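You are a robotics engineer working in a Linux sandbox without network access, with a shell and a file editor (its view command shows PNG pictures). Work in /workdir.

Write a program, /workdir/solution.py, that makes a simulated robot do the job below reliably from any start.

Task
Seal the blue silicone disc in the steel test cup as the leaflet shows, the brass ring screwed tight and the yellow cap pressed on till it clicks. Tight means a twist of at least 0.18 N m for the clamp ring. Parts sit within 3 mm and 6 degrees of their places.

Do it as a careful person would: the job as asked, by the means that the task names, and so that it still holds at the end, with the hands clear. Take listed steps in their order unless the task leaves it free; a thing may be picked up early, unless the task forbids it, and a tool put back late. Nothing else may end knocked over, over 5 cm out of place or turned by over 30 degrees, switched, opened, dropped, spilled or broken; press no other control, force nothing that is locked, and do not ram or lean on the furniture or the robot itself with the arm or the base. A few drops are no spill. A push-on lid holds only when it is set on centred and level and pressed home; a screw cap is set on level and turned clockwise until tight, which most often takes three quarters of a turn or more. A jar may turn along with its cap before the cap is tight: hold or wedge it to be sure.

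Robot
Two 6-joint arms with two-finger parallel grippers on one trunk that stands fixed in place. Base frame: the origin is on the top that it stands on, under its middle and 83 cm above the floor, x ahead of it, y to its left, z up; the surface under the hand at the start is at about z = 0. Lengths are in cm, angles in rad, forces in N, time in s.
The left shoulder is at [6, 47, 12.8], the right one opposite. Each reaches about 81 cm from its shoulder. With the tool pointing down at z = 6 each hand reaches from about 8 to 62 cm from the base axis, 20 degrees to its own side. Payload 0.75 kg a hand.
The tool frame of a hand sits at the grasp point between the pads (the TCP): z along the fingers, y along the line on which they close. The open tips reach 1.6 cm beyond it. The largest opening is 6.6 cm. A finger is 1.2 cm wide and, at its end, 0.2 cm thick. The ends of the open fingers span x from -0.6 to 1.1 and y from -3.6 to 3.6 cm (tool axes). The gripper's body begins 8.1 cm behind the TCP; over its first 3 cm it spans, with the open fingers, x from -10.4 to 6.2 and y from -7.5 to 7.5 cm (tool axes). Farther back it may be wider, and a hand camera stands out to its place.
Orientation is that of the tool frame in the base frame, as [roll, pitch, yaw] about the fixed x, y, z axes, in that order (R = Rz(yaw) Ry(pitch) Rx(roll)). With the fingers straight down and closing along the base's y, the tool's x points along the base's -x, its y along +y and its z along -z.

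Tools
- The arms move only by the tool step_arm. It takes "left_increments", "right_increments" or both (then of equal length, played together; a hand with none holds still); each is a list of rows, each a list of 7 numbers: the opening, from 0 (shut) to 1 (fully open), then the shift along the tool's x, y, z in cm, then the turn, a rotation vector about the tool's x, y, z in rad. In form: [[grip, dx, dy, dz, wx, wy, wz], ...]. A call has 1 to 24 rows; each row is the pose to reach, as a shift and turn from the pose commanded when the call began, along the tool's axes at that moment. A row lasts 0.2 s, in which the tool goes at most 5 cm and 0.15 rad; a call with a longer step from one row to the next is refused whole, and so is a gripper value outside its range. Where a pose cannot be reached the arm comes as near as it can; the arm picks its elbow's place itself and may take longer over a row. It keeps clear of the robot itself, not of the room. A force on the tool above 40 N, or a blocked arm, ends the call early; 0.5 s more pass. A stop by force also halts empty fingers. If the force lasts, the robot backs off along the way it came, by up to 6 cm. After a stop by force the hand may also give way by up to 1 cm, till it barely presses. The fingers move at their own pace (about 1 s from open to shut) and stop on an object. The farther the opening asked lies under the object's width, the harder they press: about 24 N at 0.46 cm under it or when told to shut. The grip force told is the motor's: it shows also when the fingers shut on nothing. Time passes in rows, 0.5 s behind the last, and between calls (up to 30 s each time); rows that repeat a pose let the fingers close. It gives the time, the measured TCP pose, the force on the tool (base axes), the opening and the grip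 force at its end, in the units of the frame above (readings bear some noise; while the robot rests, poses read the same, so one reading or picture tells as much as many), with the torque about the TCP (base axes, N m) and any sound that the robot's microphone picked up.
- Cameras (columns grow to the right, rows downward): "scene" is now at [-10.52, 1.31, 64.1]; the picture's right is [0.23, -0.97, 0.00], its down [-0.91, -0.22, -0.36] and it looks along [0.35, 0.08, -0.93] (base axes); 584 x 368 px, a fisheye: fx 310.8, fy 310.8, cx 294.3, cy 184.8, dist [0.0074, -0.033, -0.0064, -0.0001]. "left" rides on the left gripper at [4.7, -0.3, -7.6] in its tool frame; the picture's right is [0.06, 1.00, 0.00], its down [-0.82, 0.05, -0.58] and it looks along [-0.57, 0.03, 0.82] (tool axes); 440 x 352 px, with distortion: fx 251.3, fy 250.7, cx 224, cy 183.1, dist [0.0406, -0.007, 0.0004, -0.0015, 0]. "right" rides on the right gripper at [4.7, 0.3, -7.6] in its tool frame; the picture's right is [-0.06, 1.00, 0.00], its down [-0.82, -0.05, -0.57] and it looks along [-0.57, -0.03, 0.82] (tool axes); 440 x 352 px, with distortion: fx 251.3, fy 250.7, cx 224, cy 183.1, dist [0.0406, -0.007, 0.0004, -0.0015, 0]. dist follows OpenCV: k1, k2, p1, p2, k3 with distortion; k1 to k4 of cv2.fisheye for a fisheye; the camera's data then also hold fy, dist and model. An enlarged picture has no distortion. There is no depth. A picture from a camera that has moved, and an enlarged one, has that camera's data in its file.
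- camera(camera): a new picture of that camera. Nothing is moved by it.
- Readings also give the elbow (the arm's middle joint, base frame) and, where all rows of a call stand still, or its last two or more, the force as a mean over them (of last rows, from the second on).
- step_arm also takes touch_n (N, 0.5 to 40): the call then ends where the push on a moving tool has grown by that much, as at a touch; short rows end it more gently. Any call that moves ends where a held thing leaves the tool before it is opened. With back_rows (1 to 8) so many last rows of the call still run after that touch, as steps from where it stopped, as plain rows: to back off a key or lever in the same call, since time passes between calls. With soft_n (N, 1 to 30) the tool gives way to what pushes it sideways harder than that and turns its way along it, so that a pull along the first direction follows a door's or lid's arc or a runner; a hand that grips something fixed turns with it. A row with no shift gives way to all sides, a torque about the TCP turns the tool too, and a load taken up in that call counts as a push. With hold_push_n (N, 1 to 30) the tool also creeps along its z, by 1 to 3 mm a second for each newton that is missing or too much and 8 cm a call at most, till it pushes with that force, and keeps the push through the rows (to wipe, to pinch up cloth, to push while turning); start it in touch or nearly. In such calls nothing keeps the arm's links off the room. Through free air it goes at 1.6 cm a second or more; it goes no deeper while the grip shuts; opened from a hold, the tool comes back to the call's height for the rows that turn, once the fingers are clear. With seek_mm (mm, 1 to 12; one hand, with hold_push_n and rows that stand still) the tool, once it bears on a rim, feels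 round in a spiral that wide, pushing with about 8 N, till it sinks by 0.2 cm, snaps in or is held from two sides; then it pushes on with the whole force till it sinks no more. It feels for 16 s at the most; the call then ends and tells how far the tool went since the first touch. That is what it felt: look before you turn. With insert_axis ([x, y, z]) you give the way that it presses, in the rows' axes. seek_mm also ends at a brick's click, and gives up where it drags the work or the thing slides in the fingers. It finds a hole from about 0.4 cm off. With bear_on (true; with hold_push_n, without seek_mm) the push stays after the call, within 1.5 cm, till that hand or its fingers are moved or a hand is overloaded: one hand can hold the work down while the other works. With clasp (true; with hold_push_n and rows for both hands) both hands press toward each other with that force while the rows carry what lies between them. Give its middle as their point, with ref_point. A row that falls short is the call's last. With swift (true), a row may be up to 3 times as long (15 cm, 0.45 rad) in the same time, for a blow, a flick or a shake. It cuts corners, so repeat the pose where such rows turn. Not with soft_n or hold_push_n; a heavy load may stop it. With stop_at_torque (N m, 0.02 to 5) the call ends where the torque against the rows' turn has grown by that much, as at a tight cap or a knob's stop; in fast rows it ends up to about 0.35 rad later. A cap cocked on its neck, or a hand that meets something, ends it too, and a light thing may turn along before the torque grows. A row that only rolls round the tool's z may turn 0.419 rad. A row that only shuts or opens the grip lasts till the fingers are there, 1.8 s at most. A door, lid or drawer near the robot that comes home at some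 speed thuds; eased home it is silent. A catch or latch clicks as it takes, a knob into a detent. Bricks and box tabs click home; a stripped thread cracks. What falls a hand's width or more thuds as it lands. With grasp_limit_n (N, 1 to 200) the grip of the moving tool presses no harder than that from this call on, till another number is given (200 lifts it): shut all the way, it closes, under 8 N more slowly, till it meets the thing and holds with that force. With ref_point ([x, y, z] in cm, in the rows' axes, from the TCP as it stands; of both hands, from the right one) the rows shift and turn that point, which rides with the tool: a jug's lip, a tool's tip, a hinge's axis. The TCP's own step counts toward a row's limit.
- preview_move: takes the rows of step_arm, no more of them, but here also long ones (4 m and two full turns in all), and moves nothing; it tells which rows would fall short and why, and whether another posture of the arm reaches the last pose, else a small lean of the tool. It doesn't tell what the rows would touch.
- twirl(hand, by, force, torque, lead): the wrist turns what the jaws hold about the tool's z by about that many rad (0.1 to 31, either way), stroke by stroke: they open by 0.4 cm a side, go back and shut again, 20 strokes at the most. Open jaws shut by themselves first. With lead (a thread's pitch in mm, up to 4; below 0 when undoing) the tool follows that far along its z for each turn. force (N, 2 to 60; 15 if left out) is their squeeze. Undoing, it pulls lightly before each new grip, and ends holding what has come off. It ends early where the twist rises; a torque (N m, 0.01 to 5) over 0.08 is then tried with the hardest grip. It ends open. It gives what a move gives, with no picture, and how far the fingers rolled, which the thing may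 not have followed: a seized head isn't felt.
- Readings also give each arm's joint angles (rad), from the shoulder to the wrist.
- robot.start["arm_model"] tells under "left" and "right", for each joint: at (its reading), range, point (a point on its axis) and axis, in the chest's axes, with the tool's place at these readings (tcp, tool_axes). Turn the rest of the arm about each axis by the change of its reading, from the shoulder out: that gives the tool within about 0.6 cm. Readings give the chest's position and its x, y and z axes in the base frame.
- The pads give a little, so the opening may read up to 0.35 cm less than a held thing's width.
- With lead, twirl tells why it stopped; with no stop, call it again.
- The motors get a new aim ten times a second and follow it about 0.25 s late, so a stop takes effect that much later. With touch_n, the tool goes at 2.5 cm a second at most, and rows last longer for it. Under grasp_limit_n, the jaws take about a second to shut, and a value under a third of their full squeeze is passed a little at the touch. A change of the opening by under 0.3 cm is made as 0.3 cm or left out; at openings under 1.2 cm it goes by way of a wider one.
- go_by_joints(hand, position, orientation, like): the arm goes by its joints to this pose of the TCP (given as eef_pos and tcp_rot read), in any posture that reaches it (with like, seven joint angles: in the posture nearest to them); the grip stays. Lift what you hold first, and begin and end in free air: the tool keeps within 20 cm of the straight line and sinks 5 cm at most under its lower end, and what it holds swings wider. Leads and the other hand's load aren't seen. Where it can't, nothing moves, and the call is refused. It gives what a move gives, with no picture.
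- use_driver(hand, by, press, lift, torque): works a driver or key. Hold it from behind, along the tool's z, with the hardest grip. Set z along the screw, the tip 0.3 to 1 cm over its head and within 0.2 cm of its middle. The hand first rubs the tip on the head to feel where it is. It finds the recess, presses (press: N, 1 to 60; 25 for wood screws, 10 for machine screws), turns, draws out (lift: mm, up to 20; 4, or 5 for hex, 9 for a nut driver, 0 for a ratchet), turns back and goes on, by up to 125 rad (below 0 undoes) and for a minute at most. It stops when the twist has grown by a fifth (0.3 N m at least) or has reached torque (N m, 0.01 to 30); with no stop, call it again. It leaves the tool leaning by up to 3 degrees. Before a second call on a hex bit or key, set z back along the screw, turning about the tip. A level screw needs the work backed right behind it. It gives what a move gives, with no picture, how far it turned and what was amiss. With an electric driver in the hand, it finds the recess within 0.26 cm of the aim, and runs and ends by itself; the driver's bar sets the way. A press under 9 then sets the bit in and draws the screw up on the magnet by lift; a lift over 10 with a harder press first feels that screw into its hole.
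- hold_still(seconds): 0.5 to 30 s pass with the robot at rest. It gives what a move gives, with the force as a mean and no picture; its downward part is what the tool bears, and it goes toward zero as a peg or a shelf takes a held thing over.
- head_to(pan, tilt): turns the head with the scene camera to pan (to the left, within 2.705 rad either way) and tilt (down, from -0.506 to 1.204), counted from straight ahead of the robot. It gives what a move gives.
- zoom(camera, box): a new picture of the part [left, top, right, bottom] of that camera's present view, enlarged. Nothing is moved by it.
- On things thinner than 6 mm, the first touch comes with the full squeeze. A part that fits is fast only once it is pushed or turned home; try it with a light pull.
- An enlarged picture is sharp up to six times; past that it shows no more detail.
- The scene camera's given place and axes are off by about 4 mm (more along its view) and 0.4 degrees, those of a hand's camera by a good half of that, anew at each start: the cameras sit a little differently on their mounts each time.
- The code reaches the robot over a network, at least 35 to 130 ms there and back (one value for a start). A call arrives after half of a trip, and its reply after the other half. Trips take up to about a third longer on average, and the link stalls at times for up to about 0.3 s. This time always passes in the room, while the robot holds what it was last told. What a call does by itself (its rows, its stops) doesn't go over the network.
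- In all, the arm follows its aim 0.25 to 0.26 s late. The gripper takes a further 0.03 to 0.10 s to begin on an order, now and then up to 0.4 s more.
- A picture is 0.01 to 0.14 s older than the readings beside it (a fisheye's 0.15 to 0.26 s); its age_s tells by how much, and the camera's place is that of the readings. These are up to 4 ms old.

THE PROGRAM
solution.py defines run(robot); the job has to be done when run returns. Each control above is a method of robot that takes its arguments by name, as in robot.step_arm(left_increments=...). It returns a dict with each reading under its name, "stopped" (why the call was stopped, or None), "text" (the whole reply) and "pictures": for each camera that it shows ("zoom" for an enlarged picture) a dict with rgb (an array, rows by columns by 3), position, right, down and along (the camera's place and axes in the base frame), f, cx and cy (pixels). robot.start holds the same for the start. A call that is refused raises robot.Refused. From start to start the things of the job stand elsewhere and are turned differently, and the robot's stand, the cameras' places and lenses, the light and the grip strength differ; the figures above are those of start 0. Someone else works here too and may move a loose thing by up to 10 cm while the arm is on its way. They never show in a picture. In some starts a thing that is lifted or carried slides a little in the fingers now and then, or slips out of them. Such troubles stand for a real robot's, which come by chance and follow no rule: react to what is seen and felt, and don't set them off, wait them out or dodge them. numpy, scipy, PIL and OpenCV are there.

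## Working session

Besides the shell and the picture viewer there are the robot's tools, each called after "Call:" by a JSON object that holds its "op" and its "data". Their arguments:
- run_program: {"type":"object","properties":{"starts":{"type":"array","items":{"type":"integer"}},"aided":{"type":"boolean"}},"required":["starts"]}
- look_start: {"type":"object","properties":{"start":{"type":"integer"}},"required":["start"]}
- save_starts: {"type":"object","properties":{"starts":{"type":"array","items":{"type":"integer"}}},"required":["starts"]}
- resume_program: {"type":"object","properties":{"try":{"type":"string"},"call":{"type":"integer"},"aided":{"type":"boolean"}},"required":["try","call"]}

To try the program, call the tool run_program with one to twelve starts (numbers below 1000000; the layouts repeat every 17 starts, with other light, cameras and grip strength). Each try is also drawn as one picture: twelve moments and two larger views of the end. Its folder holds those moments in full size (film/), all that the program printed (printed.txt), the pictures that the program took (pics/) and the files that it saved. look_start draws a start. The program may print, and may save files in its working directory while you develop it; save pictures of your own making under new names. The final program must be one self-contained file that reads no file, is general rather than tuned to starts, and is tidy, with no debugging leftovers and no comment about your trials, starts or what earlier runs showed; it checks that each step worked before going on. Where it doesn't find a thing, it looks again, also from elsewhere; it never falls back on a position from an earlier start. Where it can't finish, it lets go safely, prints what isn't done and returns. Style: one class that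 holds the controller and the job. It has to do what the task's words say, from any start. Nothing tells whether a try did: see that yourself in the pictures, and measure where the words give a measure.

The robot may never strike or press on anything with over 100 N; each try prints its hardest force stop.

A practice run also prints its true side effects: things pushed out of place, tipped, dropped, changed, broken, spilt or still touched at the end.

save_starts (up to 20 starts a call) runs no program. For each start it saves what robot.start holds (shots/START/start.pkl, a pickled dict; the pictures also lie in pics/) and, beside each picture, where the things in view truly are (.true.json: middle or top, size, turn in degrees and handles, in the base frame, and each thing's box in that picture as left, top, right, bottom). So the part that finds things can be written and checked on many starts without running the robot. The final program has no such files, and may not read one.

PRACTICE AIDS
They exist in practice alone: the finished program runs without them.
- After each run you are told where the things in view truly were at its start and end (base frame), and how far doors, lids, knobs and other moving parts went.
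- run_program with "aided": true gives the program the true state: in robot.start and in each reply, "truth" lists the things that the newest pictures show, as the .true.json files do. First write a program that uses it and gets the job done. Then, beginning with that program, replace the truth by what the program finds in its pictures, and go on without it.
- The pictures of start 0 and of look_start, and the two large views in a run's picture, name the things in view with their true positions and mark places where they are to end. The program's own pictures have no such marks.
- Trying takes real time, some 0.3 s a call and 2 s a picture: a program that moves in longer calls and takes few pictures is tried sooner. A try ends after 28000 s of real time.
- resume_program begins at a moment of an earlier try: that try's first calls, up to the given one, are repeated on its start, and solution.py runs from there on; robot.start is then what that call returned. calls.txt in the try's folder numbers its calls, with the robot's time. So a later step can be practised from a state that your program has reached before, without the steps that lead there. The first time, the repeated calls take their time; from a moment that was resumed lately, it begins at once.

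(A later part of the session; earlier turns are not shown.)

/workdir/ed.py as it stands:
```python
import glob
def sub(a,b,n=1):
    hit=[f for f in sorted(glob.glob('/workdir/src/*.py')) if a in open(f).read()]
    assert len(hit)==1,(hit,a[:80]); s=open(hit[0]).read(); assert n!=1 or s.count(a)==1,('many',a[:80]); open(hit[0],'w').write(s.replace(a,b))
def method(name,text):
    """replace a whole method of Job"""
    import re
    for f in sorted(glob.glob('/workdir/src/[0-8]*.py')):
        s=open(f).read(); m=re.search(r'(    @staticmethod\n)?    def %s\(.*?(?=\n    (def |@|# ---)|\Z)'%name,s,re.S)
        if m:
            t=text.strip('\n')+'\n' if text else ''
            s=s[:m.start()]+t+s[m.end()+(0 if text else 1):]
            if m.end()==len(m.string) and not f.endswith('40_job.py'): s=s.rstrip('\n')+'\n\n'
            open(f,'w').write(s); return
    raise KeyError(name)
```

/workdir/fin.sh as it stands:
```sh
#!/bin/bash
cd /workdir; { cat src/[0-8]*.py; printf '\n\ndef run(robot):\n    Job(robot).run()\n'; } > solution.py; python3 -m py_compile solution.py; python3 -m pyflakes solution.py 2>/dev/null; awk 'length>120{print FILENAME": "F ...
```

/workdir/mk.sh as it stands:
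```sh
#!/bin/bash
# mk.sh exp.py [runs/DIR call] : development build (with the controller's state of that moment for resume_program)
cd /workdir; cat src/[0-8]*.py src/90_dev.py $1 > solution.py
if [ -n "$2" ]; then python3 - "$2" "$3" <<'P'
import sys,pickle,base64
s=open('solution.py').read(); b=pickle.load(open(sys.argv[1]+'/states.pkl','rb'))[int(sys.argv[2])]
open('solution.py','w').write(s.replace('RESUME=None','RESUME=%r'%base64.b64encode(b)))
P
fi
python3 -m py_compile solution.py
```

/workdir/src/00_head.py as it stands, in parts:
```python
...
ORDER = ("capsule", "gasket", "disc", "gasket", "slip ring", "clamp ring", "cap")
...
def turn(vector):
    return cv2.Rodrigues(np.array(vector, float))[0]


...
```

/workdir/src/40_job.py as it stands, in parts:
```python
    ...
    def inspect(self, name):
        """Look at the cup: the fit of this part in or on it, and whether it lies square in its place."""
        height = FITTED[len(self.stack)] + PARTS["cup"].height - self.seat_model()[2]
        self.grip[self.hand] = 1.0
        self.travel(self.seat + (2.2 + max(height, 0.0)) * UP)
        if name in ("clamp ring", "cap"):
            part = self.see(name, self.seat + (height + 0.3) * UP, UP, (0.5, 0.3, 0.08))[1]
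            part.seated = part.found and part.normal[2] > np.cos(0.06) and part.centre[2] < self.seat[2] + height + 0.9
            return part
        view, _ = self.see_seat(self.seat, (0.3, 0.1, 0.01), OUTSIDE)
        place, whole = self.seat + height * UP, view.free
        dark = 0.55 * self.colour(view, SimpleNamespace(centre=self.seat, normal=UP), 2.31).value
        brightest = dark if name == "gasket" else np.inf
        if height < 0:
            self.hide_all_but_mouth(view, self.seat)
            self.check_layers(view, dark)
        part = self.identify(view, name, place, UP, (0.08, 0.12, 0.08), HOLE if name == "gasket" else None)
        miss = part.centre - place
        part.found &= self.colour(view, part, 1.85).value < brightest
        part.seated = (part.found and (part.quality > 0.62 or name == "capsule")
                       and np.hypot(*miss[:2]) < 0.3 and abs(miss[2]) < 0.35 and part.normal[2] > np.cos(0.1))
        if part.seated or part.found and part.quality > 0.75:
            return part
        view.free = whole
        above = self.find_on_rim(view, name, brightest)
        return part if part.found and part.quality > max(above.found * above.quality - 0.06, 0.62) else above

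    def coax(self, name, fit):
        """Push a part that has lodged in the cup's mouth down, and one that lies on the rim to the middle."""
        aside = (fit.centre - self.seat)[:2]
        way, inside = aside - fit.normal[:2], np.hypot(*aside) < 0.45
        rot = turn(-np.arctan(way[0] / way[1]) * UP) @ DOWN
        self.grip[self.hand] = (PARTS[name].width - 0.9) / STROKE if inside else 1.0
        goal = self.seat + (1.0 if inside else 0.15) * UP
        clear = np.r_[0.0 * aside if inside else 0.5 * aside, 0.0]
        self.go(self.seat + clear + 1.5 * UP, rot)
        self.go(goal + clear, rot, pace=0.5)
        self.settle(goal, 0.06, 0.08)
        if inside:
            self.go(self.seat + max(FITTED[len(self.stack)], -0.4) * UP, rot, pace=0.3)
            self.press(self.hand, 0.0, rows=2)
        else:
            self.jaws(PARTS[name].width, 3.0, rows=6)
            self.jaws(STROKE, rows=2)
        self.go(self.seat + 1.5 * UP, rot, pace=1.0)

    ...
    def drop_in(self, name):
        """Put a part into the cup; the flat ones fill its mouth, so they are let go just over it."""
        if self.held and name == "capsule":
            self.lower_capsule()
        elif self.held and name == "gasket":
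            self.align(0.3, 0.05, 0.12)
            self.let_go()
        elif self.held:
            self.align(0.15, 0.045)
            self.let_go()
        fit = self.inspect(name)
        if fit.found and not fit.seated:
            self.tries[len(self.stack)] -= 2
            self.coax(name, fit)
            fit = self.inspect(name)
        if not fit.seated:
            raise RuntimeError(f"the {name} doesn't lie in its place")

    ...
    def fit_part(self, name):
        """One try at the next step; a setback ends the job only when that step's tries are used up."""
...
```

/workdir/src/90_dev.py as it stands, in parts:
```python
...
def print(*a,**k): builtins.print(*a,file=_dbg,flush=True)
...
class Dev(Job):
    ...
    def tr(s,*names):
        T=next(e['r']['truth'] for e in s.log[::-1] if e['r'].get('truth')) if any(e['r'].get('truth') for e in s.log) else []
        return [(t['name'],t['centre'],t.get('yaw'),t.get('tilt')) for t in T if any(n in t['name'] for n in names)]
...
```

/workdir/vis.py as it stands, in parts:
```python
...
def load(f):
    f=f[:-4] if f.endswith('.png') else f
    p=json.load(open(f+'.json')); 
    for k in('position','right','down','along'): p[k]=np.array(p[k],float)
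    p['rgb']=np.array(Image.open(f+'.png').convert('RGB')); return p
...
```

Call:
{"op": "run_program", "data": {"starts": [136,131,133], "aided": true}}

```text
start 136: the program crashed; ended at 472 s after 258 calls; force stops 0; side effects: none; picture: runs/085_start136/film.png
truly, at the start (base frame, cm): test cup middle [2.5, -23.5, 2.2], turned -140.0 degrees; desiccant capsule middle [29.5, 14.4, 1.8], turned -78.0 degrees; flat gasket middle [22.2, 12.9, 1.7], turned -78.0 degrees; silicone disc middle [23.8, 5.1, 1.7], turned -78.0 degrees; flat gasket middle [31.1, 6.6, 1.7], turned -78.0 degrees; slip ring middle [21.6, -14.4, 2.0], turned -89.0 degrees; clamp ring middle [38.6, -27.2, 1.2], turned -127.0 degrees; dust cap middle [11.1, 6.5, 0.6], turned -108.0 degrees; rubber strip middle [35.0, 60.0, 1.9], turned 180.0 degrees; parts board middle [35.0, 60.5, 0.8], turned 180.0 degrees; strip fixture middle [54.0, 58.8, 3.7], turned 180.0 degrees; wiring chart middle [65.0, 42.7, 17.6], turned 180.0 degrees; table sign middle [54.0, 28.0, 5.5], turned -174.0 degrees; sealed button tin middle [23.5, -42.5, 1.7], turned -97.0 degrees; sealed pad case middle [32.2, -42.5, 1.6], turned -86.0 degrees; parts board middle [27.0, -42.5, 0.4], turned -90.0 degrees
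truly, at the end (base frame, cm): test cup middle [17.5, -5.7, 2.2], turned -142.0 degrees; flat gasket middle [17.5, -5.8, 3.4], turned -82.0 degrees; silicone disc middle [17.7, -5.4, 4.2], turned -83.0 degrees; slip ring middle [21.6, -14.4, 2.0], turned -89.0 degrees; clamp ring middle [38.6, -27.2, 1.2], turned -127.0 degrees; dust cap middle [11.1, 6.5, 0.6], turned -108.0 degrees; parts board middle [24.6, -18.3, 0.9], turned -89.0 degrees; parts board middle [25.9, 9.6, 0.9], turned -78.0 degrees; sealed button tin middle [23.5, -42.5, 1.7], turned -97.0 degrees; parts board middle [27.0, -42.5, 0.4], turned -90.0 degrees; sealed pad case middle [32.2, -42.5, 1.6], turned -86.0 degrees
Traceback (most recent call last):
  File "solution.py", line 1313, in run
    try: main(j)
         ~~~~^^^
  File "solution.py", line 1317, in main
    while len(j.stack)<4: j.fit_part(ORDER[len(j.stack)])
                          ~~~~~~~~~~^^^^^^^^^^^^^^^^^^^^^
  File "solution.py", line 1310, in fit_part
    print(s.n,'=====',name); super().fit_part(name); print('TRUTH',s.tr('cup',name[:4]))
                             ~~~~~~~~~~~~~~~~^^^^^^
  File "solution.py", line 1216, in fit_part
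    self.try_part(name)
    ~~~~~~~~~~~~~^^^^^^
  File "solution.py", line 1294, in try_part
    try: super().try_part(name)
         ~~~~~~~~~~~~~~~~^^^^^^
  File "solution.py", line 1211, in try_part
    {"clamp ring": self.screw_on, "cap": self.press_on}.get(name, self.drop_in)(name)
    ~~~~~~~~~~~~~~~~~~~~~~~~~~~~~~~~~~~~~~~~~~~~~~~~~~~~~~~~~~~~~~~~~~~~~~~~~~~^^^^^^
  File "solution.py", line 1109, in drop_in
    raise RuntimeError(f"the {name} doesn't lie in its place")
RuntimeError: the disc doesn't lie in its place

start 131: the program ran to its end; ended at 755 s after 440 calls; force stops 0; side effects: none; picture: runs/085_start131/film.png
truly, at the start (base frame, cm): test cup middle [26.6, -2.7, 2.2], turned -9.0 degrees; desiccant capsule middle [30.9, 19.7, 1.8], turned -89.0 degrees; flat gasket middle [23.4, 19.7, 1.7], turned -89.0 degrees; silicone disc middle [23.4, 11.7, 1.7], turned -89.0 degrees; flat gasket middle [30.9, 11.7, 1.7], turned -89.0 degrees; slip ring middle [18.1, -16.6, 2.0], turned -106.0 degrees; clamp ring middle [27.9, -27.3, 1.8], turned -119.0 degrees; dust cap middle [18.7, -3.8, 0.6], turned -39.0 degrees; parts board middle [26.4, 15.7, 0.9], turned -89.0 degrees; parts board middle [19.9, -21.3, 0.9], turned -106.0 degrees; table sign middle [54.0, 28.0, 5.5], turned -174.0 degrees; sealed button tin middle [23.5, -42.5, 1.7], turned -97.0 degrees; sealed pad case middle [32.2, -42.5, 1.6], turned -86.0 degrees; parts board middle [27.0, -42.5, 0.4], turned -90.0 degrees; leaflet middle [70.4, -1.5, 13.3], turned -92.0 degrees
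truly, at the end (base frame, cm): test cup middle [26.3, -1.7, 2.2], turned -13.0 degrees; desiccant capsule middle [26.3, -1.7, 2.0], turned -107.0 degrees; flat gasket middle [26.2, -1.7, 3.4], turned -94.0 degrees; silicone disc middle [26.2, -1.7, 3.6], turned -94.0 degrees; flat gasket middle [26.2, -1.7, 3.8], turned -87.0 degrees; slip ring middle [18.1, -16.6, 2.0], turned -106.0 degrees; clamp ring middle [27.9, -27.3, 1.8], turned -119.0 degrees; dust cap middle [18.7, -3.8, 0.6], turned -39.0 degrees; parts board middle [26.4, 15.7, 0.9], turned -89.0 degrees; parts board middle [19.9, -21.3, 0.9], turned -106.0 degrees; sealed button tin middle [23.5, -42.5, 1.7], turned -97.0 degrees; parts board middle [27.0, -42.5, 0.4], turned -90.0 degrees; sealed pad case middle [32.2, -42.5, 1.6], turned -86.0 degrees; sixth island drawer middle [8.2, -16.0, -17.1], slid to 0.0 (shut 0.0, open 36.0); table sign middle [54.0, 28.0, 5.5], turned -174.0 degrees; leaflet middle [70.4, -1.5, 13.3], turned -92.0 degrees
truly, parts that move: sixth island drawer slides from 0 (shut) to 360 (open) mm: 0 at the start, 0 to 0 on the way, 0 at the end
0.2/4.2:0 0.4/4.3:0 0.4/4.2:0 1.2/4.5:1 0.4/4.3:0 0.8/4.5:0 1.1/4.5:2 0.2/4.3:0 0.2/4.2:0 0.1/3.8:0

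start 133: the program ran to its end; ended at 875 s after 482 calls; force stops 0; side effects: none; picture: runs/085_start133/film.png
truly, at the start (base frame, cm): test cup middle [9.0, 6.2, 2.2], turned 96.0 degrees; desiccant capsule middle [27.3, 28.1, 1.8], turned -76.0 degrees; flat gasket middle [20.0, 26.2, 1.7], turned -76.0 degrees; silicone disc middle [21.9, 18.5, 1.7], turned -76.0 degrees; flat gasket middle [29.2, 20.3, 1.7], turned -76.0 degrees; slip ring middle [18.8, -15.4, 2.0], turned -79.0 degrees; clamp ring middle [32.5, -19.9, 1.8], turned 58.0 degrees; dust cap middle [21.8, -4.4, 0.6], turned -175.0 degrees; sealed pad case middle [32.2, -42.5, 1.6], turned -86.0 degrees; parts board middle [27.0, -42.5, 0.4], turned -90.0 degrees; sealed button tin middle [23.5, -42.5, 1.7], turned -97.0 degrees; table sign middle [54.0, 28.0, 5.5], turned -174.0 degrees; parts board middle [23.9, 23.1, 0.9], turned -76.0 degrees; wiring chart middle [65.3, 42.5, 17.6], turned -179.0 degrees; rubber strip middle [35.0, 60.0, 1.9], turned -180.0 degrees; parts board middle [35.0, 60.5, 0.8], turned -180.0 degrees
truly, at the end (base frame, cm): test cup middle [17.8, 4.2, 2.2], turned 108.0 degrees; flat gasket middle [17.8, 4.2, 3.8], turned -67.0 degrees; silicone disc middle [17.8, 4.3, 3.6], turned 35.0 degrees; slip ring middle [18.8, -15.4, 2.0], turned -79.0 degrees; clamp ring middle [32.5, -19.9, 1.8], turned 58.0 degrees; dust cap middle [21.8, -4.4, 0.6], turned -175.0 degrees; parts board middle [24.2, 23.4, 0.9], turned -74.0 degrees; sealed button tin middle [23.5, -42.5, 1.7], turned -97.0 degrees; parts board middle [22.5, -18.7, 0.9], turned -79.0 degrees; parts board middle [27.0, -42.5, 0.4], turned -90.0 degrees; sealed pad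 case middle [32.2, -42.5, 1.6], turned -86.0 degrees; table sign middle [54.0, 28.0, 5.5], turned -174.0 degrees
truly, parts that move: sixth island drawer slides from 0 (shut) to 360 (open) mm: 0 at the start, 0 to 0 on the way, 0 at the end
1.2/4.5:2 0.2/4.2:0 0.0/3.8:0 0.3/4.2:0 1.0/4.5:1 0.4/4.3:0! 0.2/4.2:0 0.8/4.4:2 0.1/3.8:0 0.8/4.5:1
```

```bash
cd /workdir; grep "CASE 5" -B4 runs/085_start133/dbg.txt | sed 's/tool \[[^]]*\]//; s/ at \[[^]]*\]//' | cut -c1-130; echo; awk '/===== disc/{f=1} f' runs/085_start136/dbg.txt | grep -E "INSPECT|SETBACK|BLOCK|STOP|jaws|disc OK" | sed 's/tool \[[^]]*\]//; s/ at \[[^]]*\]//' | cut -c1-110 | sed -n 1,48p; python3 - <<'P'
import pickle,numpy as np
L=pickle.load(open('runs/085_start136/log.pkl','rb')); last=None
for e in L[120:]:
    T=e['r'].get('truth') or []; cup=[t for t in T if 'cup' in t['name']]
    if not cup: continue
    s=[((np.array(t['centre'])-cup[0]['centre']+[0,0,2.2]).round(1).tolist(),t['tilt']) for t in T if 'disc' in t['name'] and 3.5<t['centre'][2]<5]
    if s!=last: print(e['n'],e['r'].get('left_opening'),s)
    last=s
P
```

```text
INSPECT False gasket True [-0.42  0.18 -0.08]
382 672s cup OK q0.94 s1.00  tilt [0. 0.] d [-0.   -0.01  0.  ]
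382 672s gasket OK q0.99 s1.00  tilt [ 3.8 -3.6] d [-0.04  0.02  0.17]
INSPECT True gasket True [-0.04  0.02 -0.33]
CASE 5 [-0.4  0.2  4.3 15. ] 0 [0.  0.  4.1 7. ]

172 270s disc OK q0.99 s1.00  tilt [-0.1  0. ] d [-0.37 -0.01  0.99]
174 272s disc OK q0.92 s1.00  tilt [-0.2  0. ] d [-0.05 -0.01  0.01]
182 283s disc OK q0.80 s1.00  tilt [-0.3 -0.1] d [-0.02 -0.   -0.01]
183  jaws 0.0 3.0 -> 4.08 5.8
185 288s disc OK q0.89 s0.77  tilt [-0.5  0. ] d [-0.    0.02 -0.01]
192 STOPPED stopped in row 8 (left hand): the held thing left the tool; the commanded pose is now the measured
SETBACK stopped in row 8 (left hand): the held thing left the tool; the comman @192
193 299s disc OK q0.52 s0.72  tilt [ 2.5 -4.4] d [-0.56  0.1   0.07]
198 305s disc OK q0.70 s0.67  tilt [ -3.2 -10.9] d [-0.51  0.12  0.12]
SETBACK the disc is not in the fingers @198
201 310s disc OK q0.77 s1.00  tilt [-12.2 -24.2] d [ 0.27  0.55 -0.28]
INSPECT False disc True [ 0.27  0.55 -0.08]
203 319s disc OK q0.85 s1.00  tilt [-12.  -24.4] d [ 0.27  0.55 -0.29]
INSPECT False disc True [ 0.27  0.55 -0.09]
210  jaws 4.2 3.0 -> 4.24 0.2
215 347s disc OK q0.89 s1.00  tilt [-11.4 -23.5] d [ 0.25  0.47 -0.33]
INSPECT False disc True [ 0.25  0.47 -0.13]
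SETBACK the disc doesn't lie in its place @215
218 356s disc OK q0.89 s1.00  tilt [-11.5 -23.4] d [ 0.25  0.47 -0.34]
INSPECT False disc True [ 0.25  0.47 -0.14]
220 364s disc OK q0.84 s1.00  tilt [-12.1 -23.5] d [ 0.24  0.47 -0.34]
INSPECT False disc True [ 0.24  0.47 -0.14]
225  jaws 4.2 3.0 -> 4.24 0.1
229 388s disc OK q0.88 s1.00  tilt [-11.8 -22.7] d [ 0.24  0.44 -0.36]
INSPECT False disc True [ 0.24  0.44 -0.16]
SETBACK the disc doesn't lie in its place @229
232 397s disc OK q0.86 s1.00  tilt [-12.3 -22.9] d [ 0.24  0.44 -0.36]
INSPECT False disc True [ 0.24  0.44 -0.16]
234 406s disc OK q0.88 s1.00  tilt [-12.1 -22.9] d [ 0.24  0.44 -0.35]
INSPECT False disc True [ 0.24  0.44 -0.15]
238  jaws 4.2 3.0 -> 4.21 0.3
242 429s disc OK q0.83 s1.00  tilt [-10.5 -21.5] d [ 0.2   0.39 -0.36]
INSPECT False disc True [ 0.2   0.39 -0.16]
SETBACK the disc doesn't lie in its place @242
245 438s disc OK q0.89 s1.00  tilt [-11.2 -21.7] d [ 0.19  0.39 -0.36]
INSPECT False disc True [ 0.19  0.39 -0.16]
247 447s disc OK q0.89 s1.00  tilt [-11.  -21.5] d [ 0.19  0.39 -0.36]
INSPECT False disc True [ 0.19  0.39 -0.16]
258 472s disc OK q0.86 s1.00  tilt [ -8.1 -14.9] d [ 0.19  0.35 -0.33]
INSPECT False disc True [ 0.19  0.35 -0.13]
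SETBACK the disc doesn't lie in its place @258
120 None []
192 2.4 [([0.3, 0.5, 4.3], 29)]
210 4.24 [([0.2, 0.5, 4.3], 32)]
211 6.59 [([0.2, 0.5, 4.3], 29)]
225 4.24 [([0.3, 0.4, 4.3], 29)]
226 6.59 [([0.3, 0.5, 4.2], 28)]
238 4.21 [([0.2, 0.3, 4.3], 29)]
239 6.59 [([0.2, 0.4, 4.2], 26)]
249 3.29 [([0.2, 0.3, 4.2], 24)]
253 3.32 [([0.2, 0.3, 4.2], 22)]
255 3.29 [([0.2, 0.3, 4.2], 18)]
```

```bash
cd /workdir && python3 - <<'P'
import pickle,glob,numpy as np,collections
G=collections.defaultdict(list)
for d in sorted(glob.glob('runs/069*')+glob.glob('runs/07[34]*')+glob.glob('runs/08[1-5]*')):
    try: I=pickle.load(open(d+'/idents.pkl','rb')); L={e['n']:e for e in pickle.load(open(d+'/log.pkl','rb'))}
    except: continue
    for a in I:
        if tuple(a['spreads'])==(.08,.12,.08) and a['n'] in L and a['fit'].found:
            T=L[a['n']]['r'].get('truth') or []; cup=[t for t in T if 'cup' in t['name']]
            if not cup: continue
            c=np.array(cup[0]['centre']); P=[t for t in T if t['name'].endswith(a['name']) and np.hypot(*(np.array(t['centre'])-c)[:2])<1]
            if not P: continue
            t=max(P,key=lambda t:t['centre'][2]); f=a['fit']
            G[a['name'],t['tilt']%180<2].append((np.degrees(np.arccos(f.normal[2])),(f.centre-a['centre'])[2],f.quality))
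for k,v in sorted(G.items()):
    v=np.array(v); print(k,len(v),'tilt',np.percentile(v[:,0],[0,50,95,100]).round(1),'dz',np.percentile(v[:,1],[0,50,95,100]).round(2),'q',np.percentile(v[:,2],[0,5,50]).round(2))
P
```

```text
('capsule', True) 35 tilt [0.1 0.4 2.6 4.5] dz [-0.1  -0.04 -0.    0.02] q [0.62 0.7  0.79]
('disc', True) 28 tilt [0.2 0.9 2.2 2.7] dz [-0.24 -0.2  -0.09 -0.07] q [0.75 0.8  0.92]
('gasket', False) 78 tilt [ 2.6  7.2 10.6 10.9] dz [-0.18  0.16  0.29  0.35] q [0.47 0.53 0.76]
('gasket', True) 133 tilt [0.3 1.2 2.5 3.6] dz [-0.03  0.04  0.07  0.1 ] q [0.66 0.76 1.  ]
('slip ring', True) 22 tilt [0.  0.3 0.7 0.8] dz [-0.01  0.02  0.04  0.04] q [0.82 0.84 0.88]
```

```bash
cd /workdir && python3 - <<'P'
from ed import *
sub('''and np.hypot(*miss[:2]) < 0.3 and abs(miss[2]) < 0.35 and part.normal[2] > np.cos(0.1))''','''and np.hypot(*miss[:2]) < 0.3 and -0.35 < miss[2] < 0.15 and part.normal[2] > np.cos(0.1))''')
sub('''            self.tries[len(self.stack)] -= 2
''','')
sub('''        way, inside = aside - fit.normal[:2], np.hypot(*aside) < 0.45
''','''        way, inside = aside - fit.normal[:2], np.hypot(*aside) < (0.45, 0.7)[self.tries[len(self.stack)] % 2]
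''')
sub('''        """Push a part that has lodged in the cup's mouth down, and one that lies on the rim to the middle."""''','''        """Push a part that has lodged in the mouth down and one on the rim to the middle; in doubt, each in turn."""''')
P
cat > x11.py <<'P'
def main(j):
    j.tries=[11]*7
    try:
        while len(j.stack)<3: j.fit_part(ORDER[len(j.stack)])
    except RuntimeError as e: builtins.print(e)
    builtins.print(j.tries,j.tr('disc'))
P
./fin.sh; ./mk.sh x11.py runs/085_start136 198
```

```text
1242 solution.py
```

Call:
{"op": "resume_program", "data": {"try": "085_start136", "call": 198, "aided": true}}

```text
start 136: the program ran to its end; ended at 346 s after 16 calls; force stops 0; side effects: none; picture: runs/086_start136/film.png
truly, at the start (base frame, cm): test cup middle [2.5, -23.5, 2.2], turned -140.0 degrees; desiccant capsule middle [29.5, 14.4, 1.8], turned -78.0 degrees; flat gasket middle [22.2, 12.9, 1.7], turned -78.0 degrees; silicone disc middle [23.8, 5.1, 1.7], turned -78.0 degrees; flat gasket middle [31.1, 6.6, 1.7], turned -78.0 degrees; slip ring middle [21.6, -14.4, 2.0], turned -89.0 degrees; clamp ring middle [38.6, -27.2, 1.2], turned -127.0 degrees; dust cap middle [11.1, 6.5, 0.6], turned -108.0 degrees; rubber strip middle [35.0, 60.0, 1.9], turned 180.0 degrees; parts board middle [35.0, 60.5, 0.8], turned 180.0 degrees; strip fixture middle [54.0, 58.8, 3.7], turned 180.0 degrees; wiring chart middle [65.0, 42.7, 17.6], turned 180.0 degrees; table sign middle [54.0, 28.0, 5.5], turned -174.0 degrees; sealed button tin middle [23.5, -42.5, 1.7], turned -97.0 degrees; sealed pad case middle [32.2, -42.5, 1.6], turned -86.0 degrees; parts board middle [27.0, -42.5, 0.4], turned -90.0 degrees
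truly, at the end (base frame, cm): test cup middle [17.8, -5.1, 2.2], turned -140.0 degrees; flat gasket middle [17.8, -5.2, 3.4], turned -79.0 degrees; silicone disc middle [17.8, -5.1, 3.6], turned -81.0 degrees; slip ring middle [21.6, -14.4, 2.0], turned -89.0 degrees; clamp ring middle [38.6, -27.2, 1.2], turned -127.0 degrees; dust cap middle [11.1, 6.5, 0.6], turned -108.0 degrees; parts board middle [24.6, -18.3, 0.9], turned -89.0 degrees; parts board middle [25.9, 9.6, 0.9], turned -78.0 degrees; sealed button tin middle [23.5, -42.5, 1.7], turned -97.0 degrees; parts board middle [27.0, -42.5, 0.4], turned -90.0 degrees; sealed pad case middle [32.2, -42.5, 1.6], turned -86.0 degrees
[11, 11, 11, 11, 11, 11, 11] [('silicone disc', [17.8, -5.1, 3.6], -81.0, 0)]
```

```bash
cd /workdir && ./fin.sh && cp solution.py final_v7.py && rm -rf src_v7 && cp -r src src_v7 && diff final_v6.py final_v7.py | grep -c '^[<>]'
```

```text
1242 solution.py
73
```

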